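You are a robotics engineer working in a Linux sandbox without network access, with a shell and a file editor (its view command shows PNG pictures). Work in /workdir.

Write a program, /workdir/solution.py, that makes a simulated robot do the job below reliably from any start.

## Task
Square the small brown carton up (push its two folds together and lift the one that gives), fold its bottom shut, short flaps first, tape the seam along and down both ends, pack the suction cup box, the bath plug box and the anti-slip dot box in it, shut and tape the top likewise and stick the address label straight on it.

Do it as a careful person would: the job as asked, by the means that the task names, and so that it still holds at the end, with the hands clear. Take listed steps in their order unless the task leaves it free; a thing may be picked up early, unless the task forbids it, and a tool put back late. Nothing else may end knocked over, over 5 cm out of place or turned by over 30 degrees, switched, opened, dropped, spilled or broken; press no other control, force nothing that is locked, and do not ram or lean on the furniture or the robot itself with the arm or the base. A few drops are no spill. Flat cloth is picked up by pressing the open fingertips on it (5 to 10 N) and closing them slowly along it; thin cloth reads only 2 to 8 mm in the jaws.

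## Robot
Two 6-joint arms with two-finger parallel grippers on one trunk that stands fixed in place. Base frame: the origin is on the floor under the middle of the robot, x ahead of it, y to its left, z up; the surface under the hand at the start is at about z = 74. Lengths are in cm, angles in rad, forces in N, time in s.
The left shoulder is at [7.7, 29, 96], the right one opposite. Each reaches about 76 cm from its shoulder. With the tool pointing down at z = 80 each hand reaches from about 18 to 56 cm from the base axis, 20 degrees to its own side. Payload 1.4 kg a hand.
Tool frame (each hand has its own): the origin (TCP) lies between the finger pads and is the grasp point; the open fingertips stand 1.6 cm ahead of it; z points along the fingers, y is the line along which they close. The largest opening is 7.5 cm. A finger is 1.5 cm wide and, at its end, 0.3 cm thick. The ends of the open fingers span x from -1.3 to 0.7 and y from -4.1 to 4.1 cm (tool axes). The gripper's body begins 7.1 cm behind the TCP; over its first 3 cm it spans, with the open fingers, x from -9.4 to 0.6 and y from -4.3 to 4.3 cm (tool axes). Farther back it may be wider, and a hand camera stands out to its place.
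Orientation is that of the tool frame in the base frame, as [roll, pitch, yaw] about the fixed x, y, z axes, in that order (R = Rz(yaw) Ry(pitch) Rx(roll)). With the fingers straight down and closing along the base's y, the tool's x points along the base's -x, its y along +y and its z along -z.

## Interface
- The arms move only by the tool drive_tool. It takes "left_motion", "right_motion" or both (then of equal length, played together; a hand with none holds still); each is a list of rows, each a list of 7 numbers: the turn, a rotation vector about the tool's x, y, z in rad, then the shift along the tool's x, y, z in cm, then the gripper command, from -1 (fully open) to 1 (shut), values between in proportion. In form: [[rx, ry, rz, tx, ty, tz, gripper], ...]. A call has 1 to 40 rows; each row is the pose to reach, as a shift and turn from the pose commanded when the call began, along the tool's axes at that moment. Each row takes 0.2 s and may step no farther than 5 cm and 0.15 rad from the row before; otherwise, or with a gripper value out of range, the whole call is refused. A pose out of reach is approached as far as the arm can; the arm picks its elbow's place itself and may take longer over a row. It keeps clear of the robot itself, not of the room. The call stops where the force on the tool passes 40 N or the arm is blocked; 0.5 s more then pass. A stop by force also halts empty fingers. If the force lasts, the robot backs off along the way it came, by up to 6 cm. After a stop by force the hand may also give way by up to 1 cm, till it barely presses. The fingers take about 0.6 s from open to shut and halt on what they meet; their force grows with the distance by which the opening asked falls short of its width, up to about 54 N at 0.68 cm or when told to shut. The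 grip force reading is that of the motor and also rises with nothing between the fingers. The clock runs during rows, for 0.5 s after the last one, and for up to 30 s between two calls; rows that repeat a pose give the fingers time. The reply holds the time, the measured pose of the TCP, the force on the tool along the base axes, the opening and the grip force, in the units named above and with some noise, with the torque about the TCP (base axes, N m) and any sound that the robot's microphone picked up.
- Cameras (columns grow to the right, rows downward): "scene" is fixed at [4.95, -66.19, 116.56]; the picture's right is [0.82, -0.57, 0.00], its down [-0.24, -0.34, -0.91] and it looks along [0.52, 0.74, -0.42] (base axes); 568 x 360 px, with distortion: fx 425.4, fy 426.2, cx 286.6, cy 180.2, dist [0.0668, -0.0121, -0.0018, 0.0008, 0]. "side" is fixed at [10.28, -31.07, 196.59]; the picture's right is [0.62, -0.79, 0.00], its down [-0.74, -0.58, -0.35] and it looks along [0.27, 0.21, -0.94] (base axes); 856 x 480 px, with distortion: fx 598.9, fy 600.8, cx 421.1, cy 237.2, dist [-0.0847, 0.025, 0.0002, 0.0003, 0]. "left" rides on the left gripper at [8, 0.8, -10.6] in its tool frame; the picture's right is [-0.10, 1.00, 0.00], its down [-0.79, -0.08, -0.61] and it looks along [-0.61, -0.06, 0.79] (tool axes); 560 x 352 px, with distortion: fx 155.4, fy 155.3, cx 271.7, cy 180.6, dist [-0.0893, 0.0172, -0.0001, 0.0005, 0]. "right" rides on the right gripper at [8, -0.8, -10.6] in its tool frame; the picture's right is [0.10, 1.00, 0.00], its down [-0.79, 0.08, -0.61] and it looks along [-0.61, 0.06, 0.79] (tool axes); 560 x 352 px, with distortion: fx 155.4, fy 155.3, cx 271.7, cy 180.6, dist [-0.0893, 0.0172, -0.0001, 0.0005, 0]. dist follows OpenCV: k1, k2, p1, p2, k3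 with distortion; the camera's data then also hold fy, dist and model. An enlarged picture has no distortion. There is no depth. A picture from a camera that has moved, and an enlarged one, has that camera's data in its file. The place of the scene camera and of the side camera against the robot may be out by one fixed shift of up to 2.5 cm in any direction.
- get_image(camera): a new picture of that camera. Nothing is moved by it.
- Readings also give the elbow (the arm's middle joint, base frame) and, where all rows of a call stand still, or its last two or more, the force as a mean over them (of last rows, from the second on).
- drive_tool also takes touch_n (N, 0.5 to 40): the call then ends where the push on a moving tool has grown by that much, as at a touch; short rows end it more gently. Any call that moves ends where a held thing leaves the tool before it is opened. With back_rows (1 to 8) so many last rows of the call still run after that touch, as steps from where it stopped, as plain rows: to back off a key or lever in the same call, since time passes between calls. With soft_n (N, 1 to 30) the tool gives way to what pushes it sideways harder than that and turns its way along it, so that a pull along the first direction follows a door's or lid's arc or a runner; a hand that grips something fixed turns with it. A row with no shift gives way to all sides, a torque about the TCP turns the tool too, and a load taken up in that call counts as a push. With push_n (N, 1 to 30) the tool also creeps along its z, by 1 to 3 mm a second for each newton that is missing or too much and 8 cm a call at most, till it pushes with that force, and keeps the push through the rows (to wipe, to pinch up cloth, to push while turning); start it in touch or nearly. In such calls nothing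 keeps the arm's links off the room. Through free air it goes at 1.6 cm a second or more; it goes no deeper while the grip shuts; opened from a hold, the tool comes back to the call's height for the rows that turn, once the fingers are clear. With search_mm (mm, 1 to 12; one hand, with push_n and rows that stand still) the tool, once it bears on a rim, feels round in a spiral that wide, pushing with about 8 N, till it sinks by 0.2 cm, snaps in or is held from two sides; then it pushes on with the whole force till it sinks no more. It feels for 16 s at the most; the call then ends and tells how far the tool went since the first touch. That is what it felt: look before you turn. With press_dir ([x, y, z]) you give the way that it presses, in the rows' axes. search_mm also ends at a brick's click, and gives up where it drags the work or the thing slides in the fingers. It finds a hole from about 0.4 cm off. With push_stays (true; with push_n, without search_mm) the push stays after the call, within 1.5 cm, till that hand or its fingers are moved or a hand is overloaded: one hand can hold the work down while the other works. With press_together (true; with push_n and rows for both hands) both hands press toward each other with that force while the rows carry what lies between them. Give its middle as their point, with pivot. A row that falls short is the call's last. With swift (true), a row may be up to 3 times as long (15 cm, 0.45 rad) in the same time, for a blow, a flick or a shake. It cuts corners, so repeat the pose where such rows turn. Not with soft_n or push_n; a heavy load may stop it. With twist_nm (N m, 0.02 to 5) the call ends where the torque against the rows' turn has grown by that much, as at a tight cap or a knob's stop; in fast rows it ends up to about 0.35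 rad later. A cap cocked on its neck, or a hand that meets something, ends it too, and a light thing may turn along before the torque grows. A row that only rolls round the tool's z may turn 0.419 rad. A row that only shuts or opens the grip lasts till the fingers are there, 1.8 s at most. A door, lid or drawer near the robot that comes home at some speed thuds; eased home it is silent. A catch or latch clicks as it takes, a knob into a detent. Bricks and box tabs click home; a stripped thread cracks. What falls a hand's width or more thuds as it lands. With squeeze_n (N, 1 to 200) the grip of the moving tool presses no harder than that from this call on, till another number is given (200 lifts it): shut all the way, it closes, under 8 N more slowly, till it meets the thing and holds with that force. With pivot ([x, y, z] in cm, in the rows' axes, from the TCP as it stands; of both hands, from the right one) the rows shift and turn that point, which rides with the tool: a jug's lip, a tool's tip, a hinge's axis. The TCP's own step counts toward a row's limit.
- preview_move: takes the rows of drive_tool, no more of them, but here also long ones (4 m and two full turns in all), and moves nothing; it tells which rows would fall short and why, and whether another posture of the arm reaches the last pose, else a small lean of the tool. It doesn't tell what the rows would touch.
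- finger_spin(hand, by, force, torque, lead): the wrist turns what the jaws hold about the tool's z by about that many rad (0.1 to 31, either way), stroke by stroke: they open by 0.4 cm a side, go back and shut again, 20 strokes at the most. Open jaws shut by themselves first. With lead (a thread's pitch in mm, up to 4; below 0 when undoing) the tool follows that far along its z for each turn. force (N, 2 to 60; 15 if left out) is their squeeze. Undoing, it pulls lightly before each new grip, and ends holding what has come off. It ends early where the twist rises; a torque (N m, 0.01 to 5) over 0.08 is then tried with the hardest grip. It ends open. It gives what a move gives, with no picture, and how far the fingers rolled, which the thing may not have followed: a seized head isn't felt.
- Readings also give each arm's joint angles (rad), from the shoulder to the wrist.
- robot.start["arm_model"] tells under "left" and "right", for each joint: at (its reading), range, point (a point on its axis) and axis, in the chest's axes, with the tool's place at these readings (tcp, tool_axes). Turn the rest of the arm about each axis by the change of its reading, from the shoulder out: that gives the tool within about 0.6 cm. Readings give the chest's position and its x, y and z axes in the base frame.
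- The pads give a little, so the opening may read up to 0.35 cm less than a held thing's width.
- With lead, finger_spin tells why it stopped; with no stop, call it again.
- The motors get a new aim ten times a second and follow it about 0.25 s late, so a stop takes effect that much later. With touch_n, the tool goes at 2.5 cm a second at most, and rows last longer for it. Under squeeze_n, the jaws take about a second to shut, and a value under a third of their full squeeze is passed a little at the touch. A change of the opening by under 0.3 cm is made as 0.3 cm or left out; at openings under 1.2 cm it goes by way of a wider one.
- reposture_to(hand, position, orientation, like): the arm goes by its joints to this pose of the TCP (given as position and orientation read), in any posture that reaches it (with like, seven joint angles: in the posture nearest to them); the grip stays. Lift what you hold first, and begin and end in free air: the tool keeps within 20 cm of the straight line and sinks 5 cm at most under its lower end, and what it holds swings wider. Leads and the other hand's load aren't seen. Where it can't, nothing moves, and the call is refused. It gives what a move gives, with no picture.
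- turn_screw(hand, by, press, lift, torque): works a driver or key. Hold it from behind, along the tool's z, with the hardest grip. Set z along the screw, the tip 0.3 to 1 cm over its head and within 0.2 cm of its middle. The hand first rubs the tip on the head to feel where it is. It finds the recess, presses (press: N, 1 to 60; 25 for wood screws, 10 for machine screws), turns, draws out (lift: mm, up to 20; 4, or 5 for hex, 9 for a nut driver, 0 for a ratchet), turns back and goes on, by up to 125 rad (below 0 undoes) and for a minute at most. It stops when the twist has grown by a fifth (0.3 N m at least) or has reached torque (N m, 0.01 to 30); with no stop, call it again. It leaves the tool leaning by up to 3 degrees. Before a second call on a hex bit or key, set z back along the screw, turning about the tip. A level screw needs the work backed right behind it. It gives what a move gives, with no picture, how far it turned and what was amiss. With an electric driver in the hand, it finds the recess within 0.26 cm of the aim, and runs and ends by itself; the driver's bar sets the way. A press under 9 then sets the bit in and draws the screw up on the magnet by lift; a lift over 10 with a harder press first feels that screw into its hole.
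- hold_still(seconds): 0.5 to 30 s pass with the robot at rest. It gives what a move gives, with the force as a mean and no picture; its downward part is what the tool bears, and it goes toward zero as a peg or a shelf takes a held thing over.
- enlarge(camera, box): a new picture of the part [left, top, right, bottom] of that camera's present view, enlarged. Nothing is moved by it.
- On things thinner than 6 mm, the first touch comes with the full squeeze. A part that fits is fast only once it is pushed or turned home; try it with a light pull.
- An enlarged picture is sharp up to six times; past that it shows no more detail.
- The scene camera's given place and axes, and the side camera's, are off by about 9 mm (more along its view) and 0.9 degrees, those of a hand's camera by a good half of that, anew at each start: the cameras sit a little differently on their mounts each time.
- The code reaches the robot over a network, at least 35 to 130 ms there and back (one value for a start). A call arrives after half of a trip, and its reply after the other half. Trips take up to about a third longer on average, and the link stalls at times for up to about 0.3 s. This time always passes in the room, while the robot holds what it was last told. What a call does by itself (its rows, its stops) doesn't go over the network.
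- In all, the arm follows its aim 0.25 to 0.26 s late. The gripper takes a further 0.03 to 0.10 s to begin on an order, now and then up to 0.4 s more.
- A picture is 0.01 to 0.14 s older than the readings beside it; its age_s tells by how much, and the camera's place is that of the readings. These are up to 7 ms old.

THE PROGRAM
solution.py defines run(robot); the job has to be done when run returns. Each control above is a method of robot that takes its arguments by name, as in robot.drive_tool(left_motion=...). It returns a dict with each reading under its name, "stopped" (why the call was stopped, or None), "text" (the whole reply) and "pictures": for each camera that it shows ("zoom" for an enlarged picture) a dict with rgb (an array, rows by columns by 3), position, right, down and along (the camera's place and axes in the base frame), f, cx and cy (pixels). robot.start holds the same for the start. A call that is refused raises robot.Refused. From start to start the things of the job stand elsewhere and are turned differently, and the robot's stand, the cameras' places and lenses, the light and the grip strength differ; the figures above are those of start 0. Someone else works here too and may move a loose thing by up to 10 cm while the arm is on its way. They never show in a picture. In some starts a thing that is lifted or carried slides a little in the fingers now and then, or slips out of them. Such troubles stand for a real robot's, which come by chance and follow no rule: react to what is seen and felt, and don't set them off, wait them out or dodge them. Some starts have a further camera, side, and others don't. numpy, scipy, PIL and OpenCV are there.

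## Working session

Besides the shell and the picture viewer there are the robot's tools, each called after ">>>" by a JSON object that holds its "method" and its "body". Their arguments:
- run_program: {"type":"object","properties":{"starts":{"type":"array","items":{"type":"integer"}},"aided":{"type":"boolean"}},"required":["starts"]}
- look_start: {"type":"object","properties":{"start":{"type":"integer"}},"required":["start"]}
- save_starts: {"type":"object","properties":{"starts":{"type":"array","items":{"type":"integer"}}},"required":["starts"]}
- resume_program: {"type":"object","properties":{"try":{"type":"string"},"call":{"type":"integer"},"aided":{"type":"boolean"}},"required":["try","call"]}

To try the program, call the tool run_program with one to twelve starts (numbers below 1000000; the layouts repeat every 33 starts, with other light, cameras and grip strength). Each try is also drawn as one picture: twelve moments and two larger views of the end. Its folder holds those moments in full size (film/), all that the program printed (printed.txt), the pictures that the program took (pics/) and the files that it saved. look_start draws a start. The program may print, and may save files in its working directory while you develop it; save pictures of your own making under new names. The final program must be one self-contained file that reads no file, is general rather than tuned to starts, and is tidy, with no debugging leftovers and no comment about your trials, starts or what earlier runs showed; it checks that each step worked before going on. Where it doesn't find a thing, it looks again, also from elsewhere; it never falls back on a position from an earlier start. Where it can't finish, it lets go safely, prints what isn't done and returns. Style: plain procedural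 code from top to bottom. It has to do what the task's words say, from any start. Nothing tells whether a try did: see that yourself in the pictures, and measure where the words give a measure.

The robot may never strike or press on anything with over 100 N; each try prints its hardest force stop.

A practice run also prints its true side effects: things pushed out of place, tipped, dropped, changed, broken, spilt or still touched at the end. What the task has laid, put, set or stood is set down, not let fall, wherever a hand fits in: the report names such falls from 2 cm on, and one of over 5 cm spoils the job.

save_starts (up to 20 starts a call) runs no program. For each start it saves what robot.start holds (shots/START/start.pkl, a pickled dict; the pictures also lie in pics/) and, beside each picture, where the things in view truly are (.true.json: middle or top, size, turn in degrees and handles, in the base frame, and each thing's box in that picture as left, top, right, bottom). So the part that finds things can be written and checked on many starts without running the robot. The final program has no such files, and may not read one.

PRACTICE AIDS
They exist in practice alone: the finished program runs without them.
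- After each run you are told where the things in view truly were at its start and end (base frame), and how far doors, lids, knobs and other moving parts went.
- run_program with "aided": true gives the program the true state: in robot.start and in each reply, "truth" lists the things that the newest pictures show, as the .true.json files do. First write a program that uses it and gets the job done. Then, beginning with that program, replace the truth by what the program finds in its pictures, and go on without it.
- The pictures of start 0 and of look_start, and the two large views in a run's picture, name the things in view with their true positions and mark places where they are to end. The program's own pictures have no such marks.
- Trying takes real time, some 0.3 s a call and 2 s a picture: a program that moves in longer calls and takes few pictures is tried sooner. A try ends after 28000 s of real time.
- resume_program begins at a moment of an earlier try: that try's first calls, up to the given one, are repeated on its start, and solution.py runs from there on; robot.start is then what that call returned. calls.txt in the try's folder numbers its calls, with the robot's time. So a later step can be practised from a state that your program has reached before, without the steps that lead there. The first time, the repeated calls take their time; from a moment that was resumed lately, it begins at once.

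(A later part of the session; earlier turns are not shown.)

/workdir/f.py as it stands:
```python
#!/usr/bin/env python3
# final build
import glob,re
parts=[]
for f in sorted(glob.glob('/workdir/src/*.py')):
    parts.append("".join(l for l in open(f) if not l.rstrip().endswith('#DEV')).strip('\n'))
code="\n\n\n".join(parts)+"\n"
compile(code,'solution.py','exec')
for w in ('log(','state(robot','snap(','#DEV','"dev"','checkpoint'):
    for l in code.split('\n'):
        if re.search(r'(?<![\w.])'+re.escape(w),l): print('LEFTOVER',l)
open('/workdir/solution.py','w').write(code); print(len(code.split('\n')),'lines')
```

```bash
cd /workdir && cat src/60_tape.py
```

```text
# ---------------------------------------------------------------- taping
# The gun's foot: origin under the middle of the roll as it lies, x toward the nose, z along the roll's axis.

ROLLER, ROLLER_RADIUS = vec(10.55, -5.86, 2.9), 1.15
TAPE_DOWN = 5.0  # the tape goes so far down the ends
END = LONG / 2 + CARD + ROLLER_RADIUS
RUN = ((-END - 3.5, -TAPE_DOWN, 0), (-END, ROLLER_RADIUS, 0), (-3, ROLLER_RADIUS, 0), (2, ROLLER_RADIUS, -20), (8, ROLLER_RADIUS, -48),
       (END, 0, -48), (END, -TAPE_DOWN, -48), (END + 2, -TAPE_DOWN, -25), (END + 7, -TAPE_DOWN, -18))  # the roller's places and the gun's tilt
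CENTRE_OF_WEIGHT, GUN_WEIGHT, HANDLE_WIDE = vec(-1.5, -1, 2.9), 4.5, 2.1
GUN_BALLS = np.array([(10.4, -5.6, z, 1.3) for z in (-1.4, 1.4)] + [(8, -4.3, z, 1.6) for z in (-1.2, 1.2)] + [(5.5, -3, 0, 2.7)]
                     + [(3.4 * cos(a), 3.4 * sin(a), z, 2.1) for a in range(0, 360, 45) for z in (-0.8, 0.8)]
                     + [(x, -2.8, 0, 1.8) for x in (-8, -11, -14, -17)]) + (0, 0, 2.9, 0)


def gun_shape(numbers):
    G = on_table(numbers, 2.9)
    roll = ring(shifted(G, UP * 0.12), 3.7, 5.35, 4.7, "tape") + ring(shifted(G, UP * 2.5), 0, 3.7, 0.1, "steel blue")
    handle = block(G @ frame(None, (-12.37, -2.7, 0)), (12.85, 1.85, 3), "steel blue")
    return roll + [handle, (*handle[:2], ""), block(G, (10, 10, 5.8)), block(G @ frame(None, (7, -3.8, 0)), (9.5, 6.5, 5.8))]


def gun_grip(way, lean, x=-8.0, height=2.4):
    """Tool pose on the gun's handle; the hand's camera is over the roll (way 1) or away from it (way -1)."""
    return tool((x, -2.8, height), (sin(lean), 0, -cos(lean)), (way, 0, 0))


WORKING_GRIP = gun_grip(1, 10)
GUN_LOAD = outline("gun", inv(WORKING_GRIP))


def shift_gun(robot, places):
    grips = [("right", gun_grip(way, lean, x, height), (x + 8.5) / 3 - abs(lean - 15) / 60)
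             for way, lean, (x, height) in product((1, -1), range(-20, 71, 5), ((-8.5, 2.4), (-13, 3.3), (-14.5, 3.3), (-16, 3.3)))]
    shift(robot, "gun", [option for option in grips if handle_room(option[1]) > 0.3], places)


def handle_room(grip):
    """How far the open fingers of a grip stay from the gun's roll."""
    fingers = FINGER_BALLS.copy()
    fingers[:, 1] = (fingers[:, 1] + 3) * FINGER_SIDES
    points = at(grip, fingers[:, :3])
    return (np.maximum(np.linalg.norm(points[:, :2], axis=1) - 5.4, points[:, 2] - 5.5) - fingers[:, 3]).min()


def gun_fits(place, far):
    """How far the lying gun stays from other things and within the table's edges."""
    return min(distances(outline("gun", on_table(place)), far).min(), over_table(place) - 3.3)


def handy_places(step):
    """Places on a grid where the gun can be taken in the grip for taping, with a liking each."""
    far, beside_it, lying, places = around("gun"), room("gun", "table"), numbers_of("gun"), []
    for x, y in product(np.arange(6, 66, step), np.arange(-66, 0, step)):
        from_carton, from_edge = np.hypot(*(numbers_of("carton")[:2] - (x, y))), over_table((x, y, 0))
        for place in [vec(x, y, yaw) for yaw in np.arange(-90, 151, step / 0.3) if from_carton > 20 and from_edge > 4.5]:
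            spare = grip_room("right", "gun", place, WORKING_GRIP, far)
            if spare > 0.5 and gun_fits(place, beside_it) > 1.2:
                way = np.linalg.norm(vec(*(place - lying)[:2], wrap(place[2] - lying[2]) / 5))
                ease = 10 * min(spare, 0.9) + min(from_edge, 5.5) + min(gun_fits(place, beside_it), 4.0) / 2
                places.append((place, ease + min(from_carton, 32) / 6 - way / 20))
    return places


def fetch_gun(robot):
    """Take the gun in the grip for taping; if it lies wrong for that, move it on the table first."""
    look(robot, "gun")
    for _ in range(3):
        if grip_room("right", "gun", numbers_of("gun"), WORKING_GRIP, around("gun")) > 0.3:
            return take(robot, "right", "gun", WORKING_GRIP)
        places = handy_places(3)
        shift_gun(robot, places if len(places) > 100 else handy_places(1.5))
    raise Failed("the gun does not lie right for the hand")


def return_gun(robot):
    """Lay the gun back where it was at first."""
    look(robot, "gun")
    far, home = room("gun", "table"), S["homes"]["gun"]
    for _ in range(3):
        off = numbers_of("gun") - home
        if np.hypot(*off[:2]) < 2.5 and abs(wrap(off[2])) < 14:
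            return
        offs = [vec(*off) for off in product((0, -1, 1), (0, -1, 1), (0, -8, 8))]
        shift_gun(robot, [(home + off, min(2.0, gun_fits(home + off, far)) - np.linalg.norm(off / vec(1, 1, 8)) / 3) for off in offs])
    raise Failed("the gun is not back in its place")


def seam_frame(C):
    """Origin in the middle of the shut flaps, x along the seam to the left, z up."""
    along = C[:3, 1] * np.sign(C[1, 1])
    return frame(turn(UP, yaw_of(along)), at(C, (0, 0, (HIGH + CARD) / 2)))


def rolling(B, along, height, tilt):
    """The gun with its roller's axis at a place in the seam's frame; tilt 0 has the nose down, more has it forward."""
    x, y = vec(sin(tilt), 0, -cos(tilt)), vec(-cos(tilt), 0, -sin(tilt))
    R = np.column_stack([x, y, cross(x, y)])
    return B @ frame(R, vec(along, 0, height) - R @ ROLLER)


def straddle(B, hold, height):
    along, lean, sign = hold
    return B @ tool((along, 0, height), (-sin(lean), 0, -cos(lean)), (sign, 0, 0), TIP)


def plan_straddle(B, near):
    """The worth and the hold of the best way for the left hand to keep both flaps shut while the tape is begun."""
    far, options = fixtures("gun"), [(-9.0, None)]
    gun = balls("right", rolling(B, 0, ROLLER_RADIUS, 0) @ WORKING_GRIP, 2.2, GUN_LOAD)
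    for hold in product((6, 8), range(0, 51, 10), (1, -1)):
        spare = min(margin("left", straddle(B, hold, 7), far, near, 7.5), margin("left", straddle(B, hold, 0), far, None, 5))
        if spare > 0:
            options.append((min(spare, 1.5, between(gun, balls("left", straddle(B, hold, 0), 5)) / 2) - hold[1] / 100, hold))
    return max(options)


def taping_room(C, theta):
    """The room to spare for both hands while a seam is taped."""
    B, far, near = seam_frame(C), fixtures("gun"), packed(carton_blocks(C, theta, [90] * 4))
    spare = min(margin("right", rolling(B, *key) @ WORKING_GRIP, far, None, 2.2, load=GUN_LOAD) for key in RUN)
    return spare if spare < 0 else min(spare, plan_straddle(B, near)[0], plan_beside(B, near)[0])


def beside(B, hold, height):
    """The left hand's two fingertips on the far flap, clear of the gun's lane."""
    along, out, sign, splay, lean = hold
    return B @ tool((along, -out, height), (-sin(lean), sin(splay) * cos(lean), -cos(splay) * cos(lean)), (0, sign, 0), TIP)


def plan_beside(B, near):
    """The room to spare and the hold beside the lane that keeps farthest from the gun's run and the room."""
    far, options = fixtures("gun"), []
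    right = np.vstack([balls("right", rolling(B, *key) @ WORKING_GRIP, 2.2, GUN_LOAD) for key in RUN[2:]])
    for hold in [(along, out, sign, splay, lean) for along in (0, 3, 6) for out in (5, 6) for sign in (1, -1) for splay in (15, 30, 45) for lean in (0, 15, 30, 45)]:
        T = beside(B, hold, 0)
        spare = margin("left", T, far, near, 0.0)
        if spare > 0.3:
            spare = min(spare + 0.5, margin("left", beside(B, hold, 4), far, near, 0.0) + 0.5, between(right, balls("left", T, 0.0)), 2.0)
            options.append((spare - hold[1] / 3 - (hold[3] + hold[4]) / 100, spare, hold))
    return max(options, default=(0, -9, None))[1:]


def hold_flaps(robot):
    """Press both long flaps shut with the left hand; gives its hold."""
    B = seam_frame(carton()[0])
    hold = plan_straddle(B, packed(carton_blocks(*carton(), [90] * 4)))[1]
    log("! straddle", hold, float(taping_room(*carton())))  #DEV
    if hold is None:
        raise Failed("the seam is out of reach")
    travel(robot, "left", straddle(B, hold, 7), OPEN)
    confirm(robot, "carton")
    B, sprung = seam_frame(carton()[0]), numbers_of("carton").copy()
    move(robot, "left", straddle(B, hold, 4), bearing("left", straddle(B, hold, 2.5), -UP * 8), cm=1)
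    aside = B[:3, 1] * at(inv(B) @ S["pose"]["left"], TIP)[1]
    drive(robot, {"left": line(S["aim"]["left"], bearing("left", straddle(B, hold, 0), -UP * 15 - 2 * aside), least=8)}, {"left": gap_command(4.8)})
    log("  straddle at", at(inv(B) @ S["pose"]["left"], TIP))  #DEV
    numbers_of("carton")[LONG_FLAPS] = 90
    look(robot, "carton", [carton_but(FLAPS.start + side, angle) for side, angle in product((FAR, NEAR), (20, 50))], free=())
    if numbers_of("carton")[LONG_FLAPS].min() < 70 or abs(at(inv(B) @ S["pose"]["left"], TIP)[2]) > 1.3:
        move(robot, "left", straddle(B, hold, 1), straddle(B, hold, 8))
        numbers_of("carton")[:] = sprung
        raise Failed("the long flaps do not shut")
    return hold


def run_gun(robot, hold):
    """Run the gun up the right end, along the seam and down the left end, while the left hand holds the carton.

    Tells by the sounds whether the tape came off in one piece."""
    r, B = ROLLER_RADIUS, seam_frame(carton()[0])
    S["B"] = B  #DEV
    second_hold = plan_beside(B, packed(carton_blocks(*carton(), [90] * 4)))[1]
    if second_hold is None:
        raise Failed("the seam is out of reach")

    def roll(*keys, cm=1.0):
        """Take the roller through places along and above the seam, each with a tilt and the forces there; gives where it has got to."""
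        move(robot, "right", *[carrying("right", rolling(B, *key[:3]), B[:3, 0] * key[3] + UP * key[4], ROLLER) for key in keys], cm=cm, rad=0.08)
        gun_state(robot, keys[-1])  #DEV
        return at(inv(B) @ S["pose"]["right"] @ inv(grip_of("right")), ROLLER)

    def tear_off(along, tilt):
        S["heard"].clear()
        for height in (6, 10, 14):
            roll((along, height, tilt, 0, 0), cm=2)
            if "snap" in S["heard"]:
                break

    def give_up(reason, begun=True):
        if begun:
            roll((-END - 3.5, 0, 0, 0, 0))
            tear_off(-END - 3.5, 0)
        move(robot, "left", straddle(B, hold, 1), straddle(B, hold, 8))
        numbers_of("carton")[LONG_FLAPS] = 55
        raise Failed(reason)

    if see_grip(robot, "right", 1.8):
        give_up("the gun has slid in the fingers", begun=False)
    travel(robot, "right", carrying("right", rolling(B, *RUN[0])))
    see_grip(robot, "right")
    checkpoint(robot, "ready%d" % S["lower flaps"])  #DEV
    sag = np.clip(-TAPE_DOWN - roll((-END - 1, -TAPE_DOWN, 0, 0, 0))[2], -1, 1)
    S["heard"].clear()
    roll((-END, sag - TAPE_DOWN, 0, 7, 0))
    sag = np.clip(-2.8 - roll((-END, -2.8, 0, 6.5, 0))[2], -1, 1.5)
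    S["heard"] = S["heard"][-1:]  # a false start does no harm if the tape has caught again
    on_wall = roll((-END, sag - 1.2, 0, 6, 0), (-END, sag - 1, 0, 3, 0), cm=0.7)[0]
    if "rip" not in S["heard"] or on_wall > 2.2 - END:
        give_up("the tape does not catch")
    for pull in np.arange(0, 14, 0.7):
        along, _, height = roll((-END, sag - 0.4, 0, 2.8, pull))
        if height > 0.75 * r and along > on_wall + 0.7 or height > 1.8 * r:
            break
    if roll((on_wall + r + 0.7, r, 0, 1 + pull / 2, -3), (on_wall + 3, r, 0, 2, -7), (-3, r, 0, 2, -7))[0] < -8:
        give_up("the roller does not get over the edge")
    snap(robot, "top", at(B, (-8, 0, -3)), 14)  #DEV
    move(robot, "left", straddle(B, hold, 1), straddle(B, hold, 7))
    travel(robot, "left", beside(B, second_hold, 4), SHUT)
    move(robot, "left", beside(B, second_hold, 0), bearing("left", beside(B, second_hold, 0), -UP * 12), cm=1)
    roll((2, r, -20, 0, -7), (8, r, -48, 0, -7))
    roll((END - 2, r, -48, 0, -6), (END - 1, r, -48, 0, -4))
    for pull in range(12):
        if roll((END - 0.5, r, -48, pull, -4))[2] < 0.4:
            break
    move(robot, "left", bearing("left", beside(B, second_hold, 0), -UP * 15 + B[:3, 0] * 3))
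    roll((END + 0.3, -0.8, -48, 0, 0), (END, -1.2, -48, -2, 0), (END, -2, -48, -6, -1), (END, -3.5, -48, -6, -1), cm=0.7)
    whole = "snap" not in S["heard"]
    for pull in range(12):
        if roll((END, -TAPE_DOWN, -48, -6, -pull), cm=0.7)[2] < 0.6 - TAPE_DOWN:
            break
    snap(robot, "down", at(B, (8, 0, 0)), 25)  #DEV
    roll((END + 0.5, -TAPE_DOWN, -48, 0, 0))
    roll(*[(END + 0.8 + (tilt + 48) / 22, -TAPE_DOWN, tilt, 0, 0) for tilt in (-38, -28, -18)], (*RUN[-1], 0, 0))
    tear_off(END + 7, -10)
    move(robot, "left", beside(B, second_hold, 0), beside(B, second_hold, 4))
    return whole


def tape_seam(robot):
    whole = run_gun(robot, hold_flaps(robot))
    set_down(robot, "right", S["held"]["right"]["numbers"])
    look(robot, "carton", [carton_but(LONG_FLAPS, angles) for angles in ((55, 55), (90, 55), (55, 90))])
    lane = at(seam_frame(carton()[0]), [(x, y, 0.2) for x in range(-10, 11) for y in (-0.8, 0.8)])
    if not whole or numbers_of("carton")[LONG_FLAPS].min() < 75 or max(shows(robot, "tape", lane), default=1) < 0.5:
        raise Failed("the tape does not hold the seam")
```

```bash
cd /workdir && export OMP_NUM_THREADS=1 && cat plan.py && diff old/src_ctx20/40_fold.py src/40_fold.py
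```

```text
# kinematic dry run of the whole job on modelled layouts: plan.py 0,1,2 [v]
exec(open('/workdir/lab.py').read())
from multiprocessing import Pool
class Mock:
    class Refused(Exception): pass
    n=0; t=0; truth={}
    def rep(s,P=None):
        o=dict(text='',stopped=None,time=s.t)
        for h in HANDS:
            A=(P or {}).get(h,S['sent'][h]); o[h+'_position']=A[:3,3]; o[h+'_orientation']=Rotation.from_matrix(A[:3,:3]).as_euler('xyz'); o[h+'_ft_force']=[0,0,0]; o[h+'_finger_gap']=max(s.width.get(h,.3),(1-S['grip'][h])*3.75)
        return o
    def drive_tool(s,**k):
        s.n+=1; P={}
        for h in HANDS:
            rows=k.get(h+'_motion')
            if rows is None: continue
            bad=0
            for r in rows:
                P[h]=S['sent'][h]@frame(Rotation.from_rotvec(r[:3]).as_matrix(),r[3:6]); bad+=joints(h,P[h],AS_READ) is None
            if bad: log('!! out of reach',h,bad)
            n=len(rows)
        s.t+=n*.2+.6; S.setdefault('heard',[]).append('rip')
        return s.rep(P)
    def hold_still(s,seconds): s.t+=seconds; return s.rep()
def look(*a,**k): return 0.0
def nothing(*a,**k): return None,20,{}
survey=snap=boxes_state=carton_state=tr=gun_state=checkpoint=state=print_=nothing; see_grip=lambda *a:False
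def shows(*a): return []
_grasp=grasp
def grasp(robot,hand,name,grip):
    robot.width[hand]=handling(name)[0]; _grasp(robot,hand,name,grip)
_release=release
def release(robot,hand,gap):
    _release(robot,hand,gap); robot.width[hand]=.3
def stiff(f):
    def g(*args):
        global bearing
        b=bearing; bearing=lambda hand,T,*a: T
        try: return f(*args)
        finally: bearing=b
    return g
lift_fold,hold_flaps,run_gun=map(stiff,(lift_fold,hold_flaps,run_gun))
flap_state=nothing
_pf=stiff(push_flaps)
def push_flaps(robot,pose,angles,forces): return _pf(robot,pose,angles,dict(forces))
_aof=ahead_of_friction
def ahead_of_friction(hand,path):
    w=min(-1 if q is None else min((q-JOINT_LOW).min(),(JOINT_HIGH-q).min()) for T in path for q in [joints(hand,T)])
    if w<-0.03: log('!  beyond limit',hand,'%.2f'%w,[f.name for f in traceback.extract_stack()[-5:-2]])
    return _aof(hand,path)
def recover(robot):
    pickle.dump(plain_state(),open('/workdir/v/mock%d.pkl'%S['n'],'wb')); raise KeyboardInterrupt
def one(n):
    global print
    _LOG.clear(); set_room(n); S['heard']=[]; S['play']=dict.fromkeys(HANDS,0*JOINT_PLAY); S['homes']={}; r=Mock(); r.width={}; t0=time.time(); print=nothing
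    for h in HANDS: S['aim'][h]=S['pose'][h]=S['sent'][h]=S['read'][h]=tool((30,ARM_BASE[h][1]*.7,104),-UP,(-1,0,0))
    S['n']=n
    try: left=carry_out(r,steps()); res='OK' if not left else 'STOP '+left[0][0]
    except KeyboardInterrupt: res='STOP'
    except Exception: res='CRASH '+traceback.format_exc()[-500:]
    L=[l for l in _LOG if l.startswith('!' if len(sys.argv)>2 else ('!!','!  '))]
    L=[l for l in dict.fromkeys(L) if len(sys.argv)<3 or re.search(sys.argv[2]+'|^!!|^!  ',l)]
    return re.sub(r'array|np\.float64| +(?= )|(?<=\[) ','','%d %s t%.0f cpu %.0f pinch %d pass %d gun %d'%(n,res,r.t,time.time()-t0,*[sum(l.startswith(k) for l in _LOG) for k in ('! pinch','! shift','! shift gun')])+''.join('\n   '+l[:200] for l in L))
if __name__=='__main__':
    N=range(32) if sys.argv[1]=='all' else [int(a) for a in sys.argv[1].split(',')]
    with Pool(2) as p:
        for o in p.imap(one,N): sys.stdout.write(o+'\n'); sys.stdout.flush()
18c18
< def push_flaps(robot, pose, angles, forces):
---
> def push_flaps(robot, pose, angles, forces, most_force=16.0, most_lag=2.2):
33c33
<                 forces[hand] = float(np.clip(forces[hand] + 2.0 * lag, 2.0, 16.0))
---
>                 forces[hand] = float(np.clip(forces[hand] + 2.0 * lag, 2.0, most_force))
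39c39
<         if max(short_by) > 3.0:
---
>         if max(short_by) > most_lag:
89a90,92
>     def back_off(*stops):
>         move_both(robot, *[[pose(hand, *stop)[0] for stop in stops] for hand in HANDS], cm=1.5)
> 
92,96c95,110
<     forces = dict.fromkeys(HANDS, 5.5)
<     if push_flaps(robot, pose, (15, 30, 45, 60, 75), forces) < 75 or min(forces.values()) < 2.5 and numbers_of("carton")[SHORT_FLAPS].max() < 25:
<         raise Failed("the fingers missed the short flaps")
<     numbers_of("carton")[SHORT_FLAPS] = 60
<     if push_flaps(robot, pose, (90, 110, 130), forces) < 130:
---
>     forces, upright = dict.fromkeys(HANDS, 5.5), numbers_of("carton")[SHORT_FLAPS].max() < 25
>     if push_flaps(robot, pose, (15, 30), forces) < 30:
>         back_off((5,), (0, 2.5))
>         spread_long_flaps(robot)
>         raise Failed("the short flaps did not give")
>     for tries_left in (2, 1, 0):
>         if push_flaps(robot, pose, (45, 60, 75), forces) < 75 or upright and min(forces.values()) < 2.5:
>             raise Failed("the fingers missed the short flaps")
>         before, upright, numbers_of("carton")[SHORT_FLAPS] = {hand: pose(hand, 75)[0] for hand in HANDS}, False, 65
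>         look(robot, "carton", [carton_but(THETA, 88)], free=())  # a skewed carton shifts as the flaps square it
>         if not tries_left or max(abs((pose(hand, 75)[0] - T)[:3, 3] @ carton()[0][:3, 1]) for hand, T in before.items()) < 1:
>             break
>         log("! reseat", *[(pose(hand, 75)[0] - T)[:3, 3] @ carton()[0][:3, 1] for hand, T in before.items()])  #DEV
>         back_off((60, 1.5), (35, 2))
>     if push_flaps(robot, pose, (90, 110, 130), forces, 8.0, 1.4) < 130:
>         back_off((90, 1), (60, 1.5), (35, 2))
103c117
<     move_both(robot, *[[pose(hand, angle)[0] for angle in (110, 90, 70, 50)] for hand in HANDS], cm=1.5)
---
>     back_off((110,), (90,), (70,), (50,))
131a146,161
> 
> 
> def spread_long_flaps(robot):
>     """Bend both long flaps outward; one that leans in stands between the short flaps and blocks them."""
>     who, holds = sides_for(*carton(), (FAR, NEAR)), plan_long_flaps(*carton())[1]
> 
>     def pose(hand, angle, off=-1.2, height=-0.5):
>         T, finger, way = palm_pose(*carton(), who[hand], holds[hand], -angle, off)
>         return shifted(T, UP * height), finger, -way
> 
>     travel_both(robot, {hand: pose(hand, 0, -3, 3.5)[0] for hand in HANDS}, dict.fromkeys(HANDS, OPEN))
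>     confirm(robot, "carton")
>     move_both(robot, *[[pose(hand, 0, -3)[0]] for hand in HANDS], cm=1.0)
>     push_flaps(robot, pose, (8, 20, 32), dict.fromkeys(HANDS, 5.0), 10.0)
>     move_both(robot, *[[pose(hand, 0, -3, height)[0] for height in (0, 3.5)] for hand in HANDS], cm=1.0)
>     carton_state(robot, "spread")  #DEV
```

```bash
cd /workdir && export OMP_NUM_THREADS=1 && sed -i 's/def push_flaps(robot,pose,angles,forces): return _pf(robot,pose,angles,dict(forces))/def push_flaps(robot,pose,angles,forces,*more): return _pf(robot,pose,angles,dict(forces),*more)/' plan.py && (time python plan.py 0,5 2>&1 | tail -15); cat src/38_square.py
```

```text
0 OK t681 cpu 41 pinch 2 pass 6 gun 2
5 STOP t76 cpu 58 pinch 0 pass 2 gun 0
 !! FAILED square the carton up a pose is out of the right arm's reach
# ---------------------------------------------------------------- squaring up
# The floor frame lies under the middle of the lying carton's lower wall, with y toward the left fold.

WING = vec(-3.8, 0, -2.1)  # a point on the fingers' slanting edge


def floor_frame(place, theta):
    return on_table(place) @ frame(None, (0, WIDE / 2 * cos(theta), 0))


def on_fold(F, hold, y, z, lean):
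    """The shut fingers with their flat side toward a fold."""
    sign, slant = hold
    return F @ tool((-1, y, z), (sin(slant), sin(lean) * cos(slant), -cos(lean) * cos(slant)), (sign, 0, 0), TIP)


def hook(F, hold, theta, off=(0, 0, 0)):
    """The right fingers' slanting edge on the carton's upper right corner."""
    lean, slant = np.interp(theta, (50, 80, 100), (20, 0, -12)), hold[1]
    corner = vec(0, -LONG / 2 - CARD - WIDE * cos(theta), 0.6 + WIDE * sin(theta))
    return F @ tool(corner + off, (sin(slant), sin(lean) * cos(slant), -cos(lean) * cos(slant)), (0, -1, 0), WING)


def squaring_poses(work, hand, F, hold):
    """The poses that bound what a hand does in one of the works of squaring up."""
    push = F[:3, 1] * 25
    if hand == "left" and work == "bend":
        return [on_fold(F, hold, y, z, -50) for y, z in ((11.4, 0), (18, 5.5), (26, 11))]
    if hand == "left":
        return [on_fold(F, hold, 13, 5, -35), on_fold(F, hold, 12, 0, -45), bearing(hand, on_fold(F, hold, 12, 0, -35), -push)]
    if work == "bend":
        return [hook(F, hold, 45, (0, -3, 0)), hook(F, hold, 70, (0, -1.5, 1)), hook(F, hold, 100), hook(F, hold, 140)]
    return [on_fold(F, hold, -28, 0, 0), bearing(hand, on_fold(F, hold, -26, 0, 0), push), on_fold(F, hold, -9, 14, 0), on_fold(F, hold, -24, 9, 0)]


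def plan_squaring(work, F):
    """The room to spare for a work and the best hold of each hand; a fold slips off fingers whose slanting edge lies low."""
    far, found = fixtures("table"), {}
    for hand in HANDS:
        liked, best = 17 * (work == "bend" and hand == "right"), (-99.0,)
        holds = [(sign, slant) for sign, slant in product((-1, 1), range(-30, 41, 5)) if sign * slant <= 10 or (work, hand) != ("lift", "right")]
        for hold in sorted(holds, key=lambda hold: abs(hold[1] - liked)):
            if 1.5 - abs(hold[1] - liked) / 50 > best[0]:
                spare = min(1.5, *[margin(hand, T, far) for T in squaring_poses(work, hand, F, hold)])
                best = max(best, (spare - abs(hold[1] - liked) / 50, spare, hold))
        found[hand] = best
    return min(spare for _, spare, _ in found.values()), {hand: hold for hand, (_, _, hold) in found.items()}


def squaring_place():
    """The nearest place where the flat carton can well be squared and stood up."""
    here, others, next_places, best = numbers_of("carton")[PLACE], fixtures("table"), work_places([closing_room]), (-99.0,)
    for off in sorted(product(range(-15, 10, 3), range(-12, 28, 3), range(-30, 31, 10)), key=lambda off: np.linalg.norm(off / vec(1, 1, 3))):
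        place, cost = here + off, np.linalg.norm(off / vec(1, 1, 3)) / 25 + 0.45 * any(off)
        F = floor_frame(place, 2)
        tests = (lambda: min(over_table(at(F, ((0, 13, 0), (0, -28, 0)))).min() - 6, over_table(place) - 9) / 2,
                 lambda: carton_clearance(resting(place, LYING, 2), 2, others) + 0.5 * (1 + (not any(off))), lambda: plan_squaring("lift", F)[0],
                 lambda: plan_squaring("bend", F)[0], lambda: pinch_room(resting((*F[:2, 3], place[2]), LYING, 90), next_places) - 0.4)
        spare = 1.2
        for test in tests:
            if spare - cost > best[0]:
                spare = min(spare, test())
        if spare - cost > best[0]:
            best = spare - cost, place
            S["dev"] = spare  #DEV
    log("! squaring place", here.round(), best[1].round(), float(S["dev"]))  #DEV
    return best[1]


def drag_carton(robot, place):
    """Press the fingertips of both hands on the flat carton and slide it to a place."""
    here, far, above = numbers_of("carton")[PLACE].copy(), fixtures("table"), 3.5 + WIDE * sin(carton()[1])

    def pressing(press, t, height=0.0):
        return tip_at(at(on_table(here + (place - here) * t, height), press[0]), press[1])

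    def choice(hand):
        """A hand's best few ways to press, each with its worth and the balls of the arm at its start and its end."""
        options = [((x, y * np.sign(ARM_BASE[hand][1]), 1.2), R) for x in (0, -8, 8) for y in (13, 8) for R in leanings(45)]
        rated = [(min(1.5, *[margin(hand, pressing(press, t), far) for t in (0, 1)]) - press[1][2, 2] + abs(press[0][1]) / 10 - abs(press[0][0]) / 40, press) for press in options]
        return [(worth, press, [balls(hand, pressing(press, t)) for t in (0, 1)]) for worth, press in sorted(rated, key=lambda pair: -pair[0])[:30] if worth > 0]

    pairs = [(left[0] + right[0] + min(5.0, *map(between, left[2], right[2])), dict(left=left[1], right=right[1])) for left, right in product(*map(choice, HANDS))]
    if not pairs:
        raise Failed("the carton is out of reach")
    presses = max(pairs, key=lambda pair: pair[0])[1]
    log("! drag", *[np.r_[p[0][:2], p[1][:, 2].round(1)] for p in presses.values()])  #DEV
    clear_away(robot, [bulk(resting(here + (place - here) * t, LYING, 2), 2) for t in (0.3, 0.65, 1)])
    travel_both(robot, {hand: pressing(presses[hand], 0, above) for hand in HANDS}, dict.fromkeys(HANDS, SHUT))
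    confirm(robot, "carton")
    paths = []
    for hand, press in presses.items():
        pull = 3 * unit(pressing(press, 1, 1e-6)[:3, 3] - pressing(press, 0)[:3, 3])
        paths.append([pressing(press, 0)] + [bearing(hand, pressing(press, t), pull * (t > 0) - UP * 9) for t in np.linspace(0, 1.1, 12)] + [pressing(press, 1.1, above)])
    move_both(robot, *paths, cm=1.2)
    unmoved, numbers_of("carton")[PLACE] = numbers_of("carton").copy(), place
    look(robot, "carton", [unmoved])


def lift_fold(robot):
    """Push the flat carton's folds together and lift the right one as it gives."""
    F = floor_frame(numbers_of("carton"), carton()[1])
    spare, holds = plan_squaring("lift", F)
    log("! lifting", float(spare), holds)  #DEV
    if spare < -0.5:
        raise Failed("the carton's folds are out of reach")
    clear_away(robot, cubes(balls("left", on_fold(F, holds["left"], 13, 0, -35))) + [block(F, (HIGH + WIDE + 4, LONG + 8, WIDE))])
    travel_both(robot, {"left": on_fold(F, holds["left"], 13, 5, -35), "right": on_fold(F, holds["right"], -28, 5, 0)}, dict.fromkeys(HANDS, SHUT))
    confirm(robot, "carton")
    F = floor_frame(numbers_of("carton"), carton()[1]) @ frame(None, (0, 0.8, 0))

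    def pushing(theta, force, left=-35, right=0, lift=0.0):
        """The left fingers stand on the table as a stop."""
        y, z = -LONG / 2 - WIDE * cos(theta), WIDE * sin(theta)
        _, inward, up = force * unit((0, LONG + WIDE * cos(theta), z))
        return (bearing("left", on_fold(F, holds["left"], LONG / 2 + 0.4, 0, left), F[:3, 1] * (2.5 - inward) - UP * np.interp(inward, (3, 10), (4.7, 7.5))),
                bearing("right", on_fold(F, holds["right"], y - 0.7, max(0, z - 1.2) + lift, right), F[:3, 1] * inward - UP * (up if theta else 2)))

    def push(*keys, lift=0.0):
        """Gives the distance between the fingertips and the height of the right one."""
        if move_both(robot, *zip(*[pushing(*key, lift=lift) for key in keys]), cm=0.8, rad=0.04)["stopped"]:
            raise Failed("the hands were stopped on the folds")
        left, right = (at(S["pose"][hand], TIP) for hand in HANDS)
        carton_state(robot, "push %s span %.2f" % (keys[-1][:2], np.linalg.norm(left - right)))  #DEV
        log("     tips", at(inv(F), left), at(inv(F), right), float(lift))  #DEV
        if keys[-1][0] < 20 and np.linalg.norm(left - right) < LONG + WIDE - 4:
            raise Failed("the fingers slipped off the folds")
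        return np.linalg.norm(left - right), right[2] - TABLE

    move_both(robot, [on_fold(F, holds["left"], 11.6, 0.5, -35), pushing(0, 2.5)[0]], [on_fold(F, holds["right"], -28.5, z, 0) for z in (0.5, -0.5)], cm=1.5)
    span, height = push((0, 3), (0, 3), (0, 8), (12, 10))
    flat, lift = span + WIDE * (1 - cos(carton()[1])), np.clip(1.6 - height, 0, 1.5)
    for left in (-35, -30, -38) if flat > LONG + WIDE - 1.5 else ():
        height = push((12, 10), (12, 25, left, -12), (13, 25, left, 3), (18, 25, left, -8), lift=lift)[1]
        lift = min(2.5, lift + max(0, 3 - height) / 2)
        if push((20, 25, left, -5), (24, 22), (30, 18), (36, 13), lift=lift)[0] < flat - 0.7:
            push((45, 10, -45), (60, 7, -45), (75, 6, -45), (90, 5, -45), (100, 5, -45))
            wait(robot, 3)
            push((85, 1, -45), (70, 0, -45), (55, -1, -45), (45, -3, -45))
            break
        push((12, 10))
    else:
        move_both(robot, [on_fold(F, holds["left"], 13, 2, -35)], [on_fold(F, holds["right"], -28.5, 1, 0)], cm=1.0)
    unopened = numbers_of("carton").copy()
    numbers_of("carton")[[0, 1, THETA]] = *at(F, (0, -WIDE / 2 * cos(47), 0))[:2], 47
    look(robot, "carton", [unopened])


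def bend_over(robot):
    """Push the opened carton well past square, so that it springs back to about square."""
    theta = carton()[1]
    F = floor_frame(numbers_of("carton"), theta)
    spare, holds = plan_squaring("bend", F)
    left, right = holds["left"], holds["right"]
    log("! bend", float(spare), left, right)  #DEV

    def push(first, last, count=10):
        """Goes between two pairs of angle and lead; gives how far the fingers stand ahead of the corner's place, and above it."""
        path = []
        for a, lead in np.linspace(first, last, count):
            force = F[:3, 1] * np.interp(a, (50, 95, 110), (1, 2.5, 1)) - UP * np.interp(a, (50, 85, 100, 120, 150), (0, 1, 7, 6, 4))
            path.append(bearing("right", hook(F, right, a, vec(0, 1.6, 0.35) * lead), force, WING))
        move(robot, "right", *path, cm=0.9)
        carton_state(robot, "hook %d lead %.1f" % last)  #DEV
        return (at(S["pose"]["right"], WING) - at(hook(F, right, last[0]), WING)) @ F[:3, 1:3]

    travel(robot, "left", on_fold(F, left, 13, 1, -50), SHUT)
    travel(robot, "right", hook(F, right, theta, (0, -3, 2)), SHUT)
    stop = bearing("left", on_fold(F, left, 11.4, 0, -50), -F[:3, 1] - UP * 3)
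    move_both(robot, [on_fold(F, left, 11.8, 0.2, -50), stop], [hook(F, right, theta, (0, -3, 0)), hook(F, right, theta)], cm=1)
    ahead, above = push((theta, 0), (102, 0))
    lag = np.clip(above - ahead, 0, 3.5)  # the fingers rise where the corner slides back along their edge
    if lag > 0.5 and push((98, lag), (102, lag), 3)[0] < -1:
        move(robot, "right", hook(F, right, theta, (0, -3, 3)), cm=1.2)
        raise Failed("the carton does not give")
    move(robot, "left", on_fold(F, left, 18, 5.5, -50), on_fold(F, left, 26, 11, -50))
    push((106, lag), (142, 0))
    wait(robot, 2)
    move(robot, "right", *[hook(F, right, a, vec(0, -1.5, 1) * min(1, (140 - a) / 60)) for a in range(140, 69, -5)], cm=0.9)
    numbers_of("carton")[[0, 1, THETA]] = *F[:2, 3], 86
    look(robot, "carton", [carton_but(THETA, 60)])


def square_up(robot):
    look(robot, "carton")
    for _ in range(4 if carton()[1] < 30 else 0):
        place = squaring_place()
        if np.allclose(place, numbers_of("carton")[PLACE]):
            break
        drag_carton(robot, place)
    if carton()[1] < 30:
        lift_fold(robot)
    for _ in range(2):
        if 30 <= carton()[1] < 80:
            bend_over(robot)
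    if abs(carton()[1] - 90) > 16:
        raise Failed("the carton does not stay square")
real	0m58.329s
user	1m38.376s
sys	0m0.108s
```

```bash
cd /workdir && cat src/37_hold.py
```

```text
# ---------------------------------------------------------------- picking up and setting down
# A grip is the tool's pose in the frame of a thing's foot.


def handling(name):
    """A thing's width between the fingers, the squeeze for it, its weight and its outline as balls in the frame of its foot."""
    if name == "gun":
        return HANDLE_WIDE, 200, GUN_WEIGHT, GUN_BALLS
    long, wide, high = GOODS[name][1]
    return wide, 12, 0.4, np.array([(x * (long - high) / 2, y * (wide - high) / 2, high / 2, 0.6 * high) for x in (-1, -0.5, 0, 0.5, 1) for y in (-1, 1)])


def outline(name, F):
    B = handling(name)[3]
    return np.column_stack([at(F, B[:, :3]), B[:, 3]])


def opening(name):
    return min(7.5, handling(name)[0] + 4)


def around(name):
    """The room round a thing that is to be gripped; the fingers may come close to the table."""
    return room(name, "table", more=[block(frame(None, (0, 0, TABLE - 11)), (300, 300, 20))])


def grip_room(hand, name, place, grip, far):
    """The room to spare for taking a thing from a place or setting it down there."""
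    T, spare = on_table(place) @ grip, 2.0
    for by in (0, -5 * T[:3, 2], 5 * UP, -3 * T[:3, 2], -1.5 * T[:3, 2]):
        spare = min(spare, margin(hand, shifted(T, by), far, None, opening(name))) if spare > 0 else spare
    return spare


def carrying(hand, F, force=(0, 0, 0), point=(0, 0, 0)):
    """The pose to command so that a held thing's foot stands at F and a point of it pushes with a force."""
    T, lift = F @ grip_of(hand), UP * handling(S["held"][hand]["name"])[2]
    return bearing(hand, T, force + lift, at(inv(T) @ F, point), cross(F[:3, :3] @ (CENTRE_OF_WEIGHT - point), lift) / 100)


def tip_over(robot, hand, name):
    """Tilt a gripped box that stands on its narrow side till it sinks onto a broad one."""
    (_, wide, high), far, T = GOODS[name][1], around(name), S["aim"][hand]
    place = vec(*T[:2, 3], numbers_of(name)[2])

    def tilted(spin, way, share, back=0.0):
        edge = frame(None, (0, way * high / 2, 0))
        F = on_table(place + (0, 0, spin * share)) @ edge @ frame(turn((-way, 0, 0), 50 * share)) @ inv(edge)
        return F @ inv(on_table(place)) @ T @ frame(None, (0, 0, -back))

    def worth(option):
        return min(1.5, *[margin(hand, tilted(*option, *stage), far, None, high + 1) for stage in ((0.5, 0), (1, 0), (1, 5))]) - abs(option[0]) / 100

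    spin, way = max(product(range(-90, 91, 30), (1, -1)), key=worth)
    log("! tip", spin, way, worth((spin, way)))  #DEV
    move(robot, hand, *[tilted(spin, way, share) for share in np.linspace(0.2, 1, 5)], cm=1, rad=0.07)
    set_grip(robot, hand, gap_command(high + 1), squeeze_n=200)
    move(robot, hand, tilted(spin, way, 1, 5), cm=0.7)
    numbers_of(name)[:] = *at(on_table(place + (0, 0, spin)), (0, way * (wide + high) / 2, 0))[:2], place[2] + spin


def grasp(robot, hand, name, grip):
    """Close the fingers on a thing."""
    width, squeeze, _, _ = handling(name)
    for tries_left in (2, 1, 0):
        T = on_table(numbers_of(name)) @ grip
        make_way(robot, hand, T)
        travel(robot, hand, shifted(T, -T[:3, 2] * 5), gap_command(opening(name)))
        if stayed(robot, name):
            break
        log("! moved", name, numbers_of(name))  #DEV
        if not tries_left or grip_room(hand, name, numbers_of(name), grip, around(name)) < -0.1:
            raise Failed("the %s was moved" % name)
    F = on_table(numbers_of(name))
    S["homes"].setdefault(name, numbers_of(name).copy())
    move(robot, hand, F @ grip @ frame(None, (0, 0, -4)))
    settle(robot, hand, F @ grip)
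    set_grip(robot, hand, SHUT, 6, squeeze_n=squeeze)
    state(robot, "gripped", [hand])  #DEV
    if name in GOODS and abs(S["gap"][hand] - GOODS[name][1][2]) < 0.7:
        tip_over(robot, hand, name)
        raise Failed("the %s stood on its side" % name)
    if abs(S["gap"][hand] - width) > 0.8:
        set_grip(robot, hand, gap_command(opening(name)), squeeze_n=200)
        raise Failed("the fingers missed the %s" % name)
    grip = frame(grip[:3, :3], at(inv(F), S["pose"][hand][:3, 3]) * vec(1, 0, 1) + grip[:3, 3] * vec(0, 1, 0))
    S["held"][hand] = dict(S["things"].pop(name), name=name, grip=grip)
    S["load"][hand] = outline(name, inv(grip))


def take(robot, hand, name, grip):
    grasp(robot, hand, name, grip)
    move(robot, hand, *[carrying(hand, on_table(S["held"][hand]["numbers"], height)) for height in (0, 4)])


def lost(hand):
    return S["gap"][hand] < handling(S["held"][hand]["name"])[0] - 1


def grip_of(hand):
    if lost(hand):
        raise Failed("the %s slipped from the fingers" % S["held"][hand]["name"])
    return S["held"][hand]["grip"]


def see_grip(robot, hand, least=0.0):
    """See how a held thing sits in the fingers; tells whether it has slid by more than `least` cm, and takes note of it then."""
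    held, load = S["held"][hand], S["load"].pop(hand)
    views = [snapshot(robot, camera) for camera in S["cameras"] if camera != other(hand)]
    views = [dict(view, hidden=arms_in(view)) for view in views]
    S["load"][hand] = load
    T, parts = S["pose"][hand], [(inv(grip_of(hand)) @ inv(on_table(np.zeros(3))) @ P, half, kind) for P, half, kind in held["shape"](np.zeros(3))]
    guesses = [(1 - abs(rise) / 40, np.r_[0, 0, 0, T[2, :3] * rise]) for rise in ((0, -1.5, 1.5, -3) if held["name"] == "gun" else (0,))]
    best_fit(views, "in hand", lambda numbers: [(T @ nudge(numbers) @ P, half, kind) for P, half, kind in parts], guesses, (0.7, 4, 0.7, 0.7, 0.05, 0.7))
    keep_look(robot, "in hand", views, hand)  #DEV
    seen = S["things"].pop("in hand")
    grip = held["grip"] @ inv(nudge(seen["numbers"]))
    slid = seen["share"] > 0.4 and np.linalg.norm((inv(grip) - inv(held["grip"]))[:3, 3]) > least
    if slid:
        held["grip"] = grip
    return slid


def release(robot, hand, gap):
    """Open the fingers; what they held counts as lying on the table under them."""
    held = S["held"].pop(hand)
    F = S["pose"][hand] @ inv(held["grip"])
    add_thing(held["name"], held["shape"], (*F[:2, 3], yaw_of(F[:3, 0])))
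    del S["load"][hand]
    set_grip(robot, hand, gap_command(gap), squeeze_n=200)


def let_go(robot, hand):
    release(robot, hand, opening(S["held"][hand]["name"]))
    move(robot, hand, S["aim"][hand] @ frame(None, (0, 0, -5)))


def set_down(robot, hand, place):
    make_way(robot, hand, on_table(place) @ grip_of(hand))
    travel(robot, hand, carrying(hand, on_table(place, 4)))
    move(robot, hand, carrying(hand, on_table(place, 0.5)), on_table(place) @ grip_of(hand), cm=1.2)
    let_go(robot, hand)


def track(start, end):
    """Places on the straight way between two."""
    return [start + vec(*(end - start)[:2], wrap(end[2] - start[2])) * t for t in np.linspace(0, 1, 9)]


def slides(grip):
    """A thing that is gripped far from its middle stays on the table."""
    return abs(grip[0, 3]) > 10


def slide(robot, hand, place):
    poses = [on_table(step) @ grip_of(hand) for step in track(S["held"][hand]["numbers"], place)]
    make_way(robot, hand, *poses)
    move(robot, hand, *poses, cm=1.5)
    settle(robot, hand, poses[-1], 0.4)
    let_go(robot, hand)


def shifting_room(hand, name, place, grip, far):
    """The room to spare for bringing a thing to a place."""
    spare = grip_room(hand, name, place, grip, far)
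    if spare > 0 and slides(grip):
        places, beside_it = track(numbers_of(name), place), room(name, "table")
        clear = [distances(outline(name, on_table(step)), beside_it).min() for step in places]
        spare = min(min(clear) + 1 - min(clear[0], clear[-1], 1.5), *[grip_room(hand, name, step, grip, far) for step in places])
    return spare


def shift(robot, name, grips, places):
    """Move a thing to the best of some places, which come with a liking each; grips come with a hand and a liking each."""
    def ease(spare):
        return 4 * min(spare, 0.8) + spare / 2 if spare > 0 else -np.inf

    far, best = around(name), (-np.inf,)
    places = sorted(places, key=lambda pair: -pair[1])
    feet = np.array([on_table(place) for place, _ in places]).reshape(-1, 4, 4)
    for hand, grip, bonus in sorted(grips, key=lambda option: -option[2]):
        start = ease(grip_room(hand, name, numbers_of(name), grip, far))
        for place, liking in compress(places, within_reach(hand, feet @ grip)):
            if start + liking + bonus <= best[0]:
                break
            worth = min(start, ease(shifting_room(hand, name, place, grip, far))) + liking + bonus
            if worth > best[0]:
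                best = worth, hand, grip, place
                S["dev"] = "ease %.1f bonus %.1f" % (worth - liking - bonus, bonus)  #DEV
    if len(best) == 1:
        S["stuck"].add(name)
        raise Failed("the %s is out of reach" % name)
    _, hand, grip, place = best
    log("! shift", name, hand, S["dev"], numbers_of(name).round(), place.round(), "slide" * int(slides(grip)))  #DEV
    (grasp if slides(grip) else take)(robot, hand, name, grip)
    (slide if slides(grip) else set_down)(robot, hand, place)
    look(robot, name)


def box_grip(name, sign, along, lean, tilt):
    """Tool pose across a box."""
    height = GOODS[name][1][2] - 0.2 - abs(lean) / 90
    return frame(turn((1, 0, 0), tilt), (sign * along, 0, height)) @ tool((0, 0, 0), (sign * sin(lean), 0, -cos(lean)), (sign, 0, 0))


def pass_box(robot, name, liking):
    """Move a box to the free place that a function likes best; where that gives nothing, the box must not lie."""
    far, places = room(name, "table"), []
    for x, y in product(range(14, 66, 3), range(-58, 60, 3)):
        for place in [vec(x, y, yaw) for yaw in range(0, 180, 30) if over_table((x, y, 0)) > 4.5]:
            worth = distances(outline(name, on_table(place)), far).min() > 2 and liking(place)
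            places += [(place + (0, 0, half_turn), worth) for half_turn in (0, 180) if worth]
    grips = [(hand, box_grip(name, sign, along, lean, tilt), -abs(along) / 5 - abs(lean) / 60 - abs(tilt) / 12)
             for hand, sign, along, lean, tilt in product(HANDS, (1, -1), (0, 2, -2), (0, 15, -15, 30, -30, -45, -60), (0, 15, -15, 25, -25))]
    shift(robot, name, grips, places)


def clear_away(robot, blocks):
    """Move the boxes out of some blocks; one that cannot be got at counts as stuck in the next tries."""
    zone = packed(blocks)

    def clearance(name, place):
        return distances(outline(name, on_table(place)), zone).min()

    def liking(name, place):
        return clearance(name, place) > 2.5 and 5 + min(clearance(name, place), 8) / 8 - np.hypot(*(place - numbers_of(name))[:2]) / 25

    for name in sorted((name for name in GOODS if name in S["things"].keys() - S["stuck"]), key=lambda name: -clearance(name, numbers_of(name))):
        if clearance(name, numbers_of(name)) < 1:
            look(robot, name)
            pass_box(robot, name, lambda place: liking(name, place))
```

```bash
cd /workdir && ./f.py && cp solution.py old/final_094.py && wc -l solution.py
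```

```text
LEFTOVER COLOURS = {  # hue, its spread, least and most saturation, in the plane of log(red / green) and log(blue / green)
2670 lines
2669 solution.py
```

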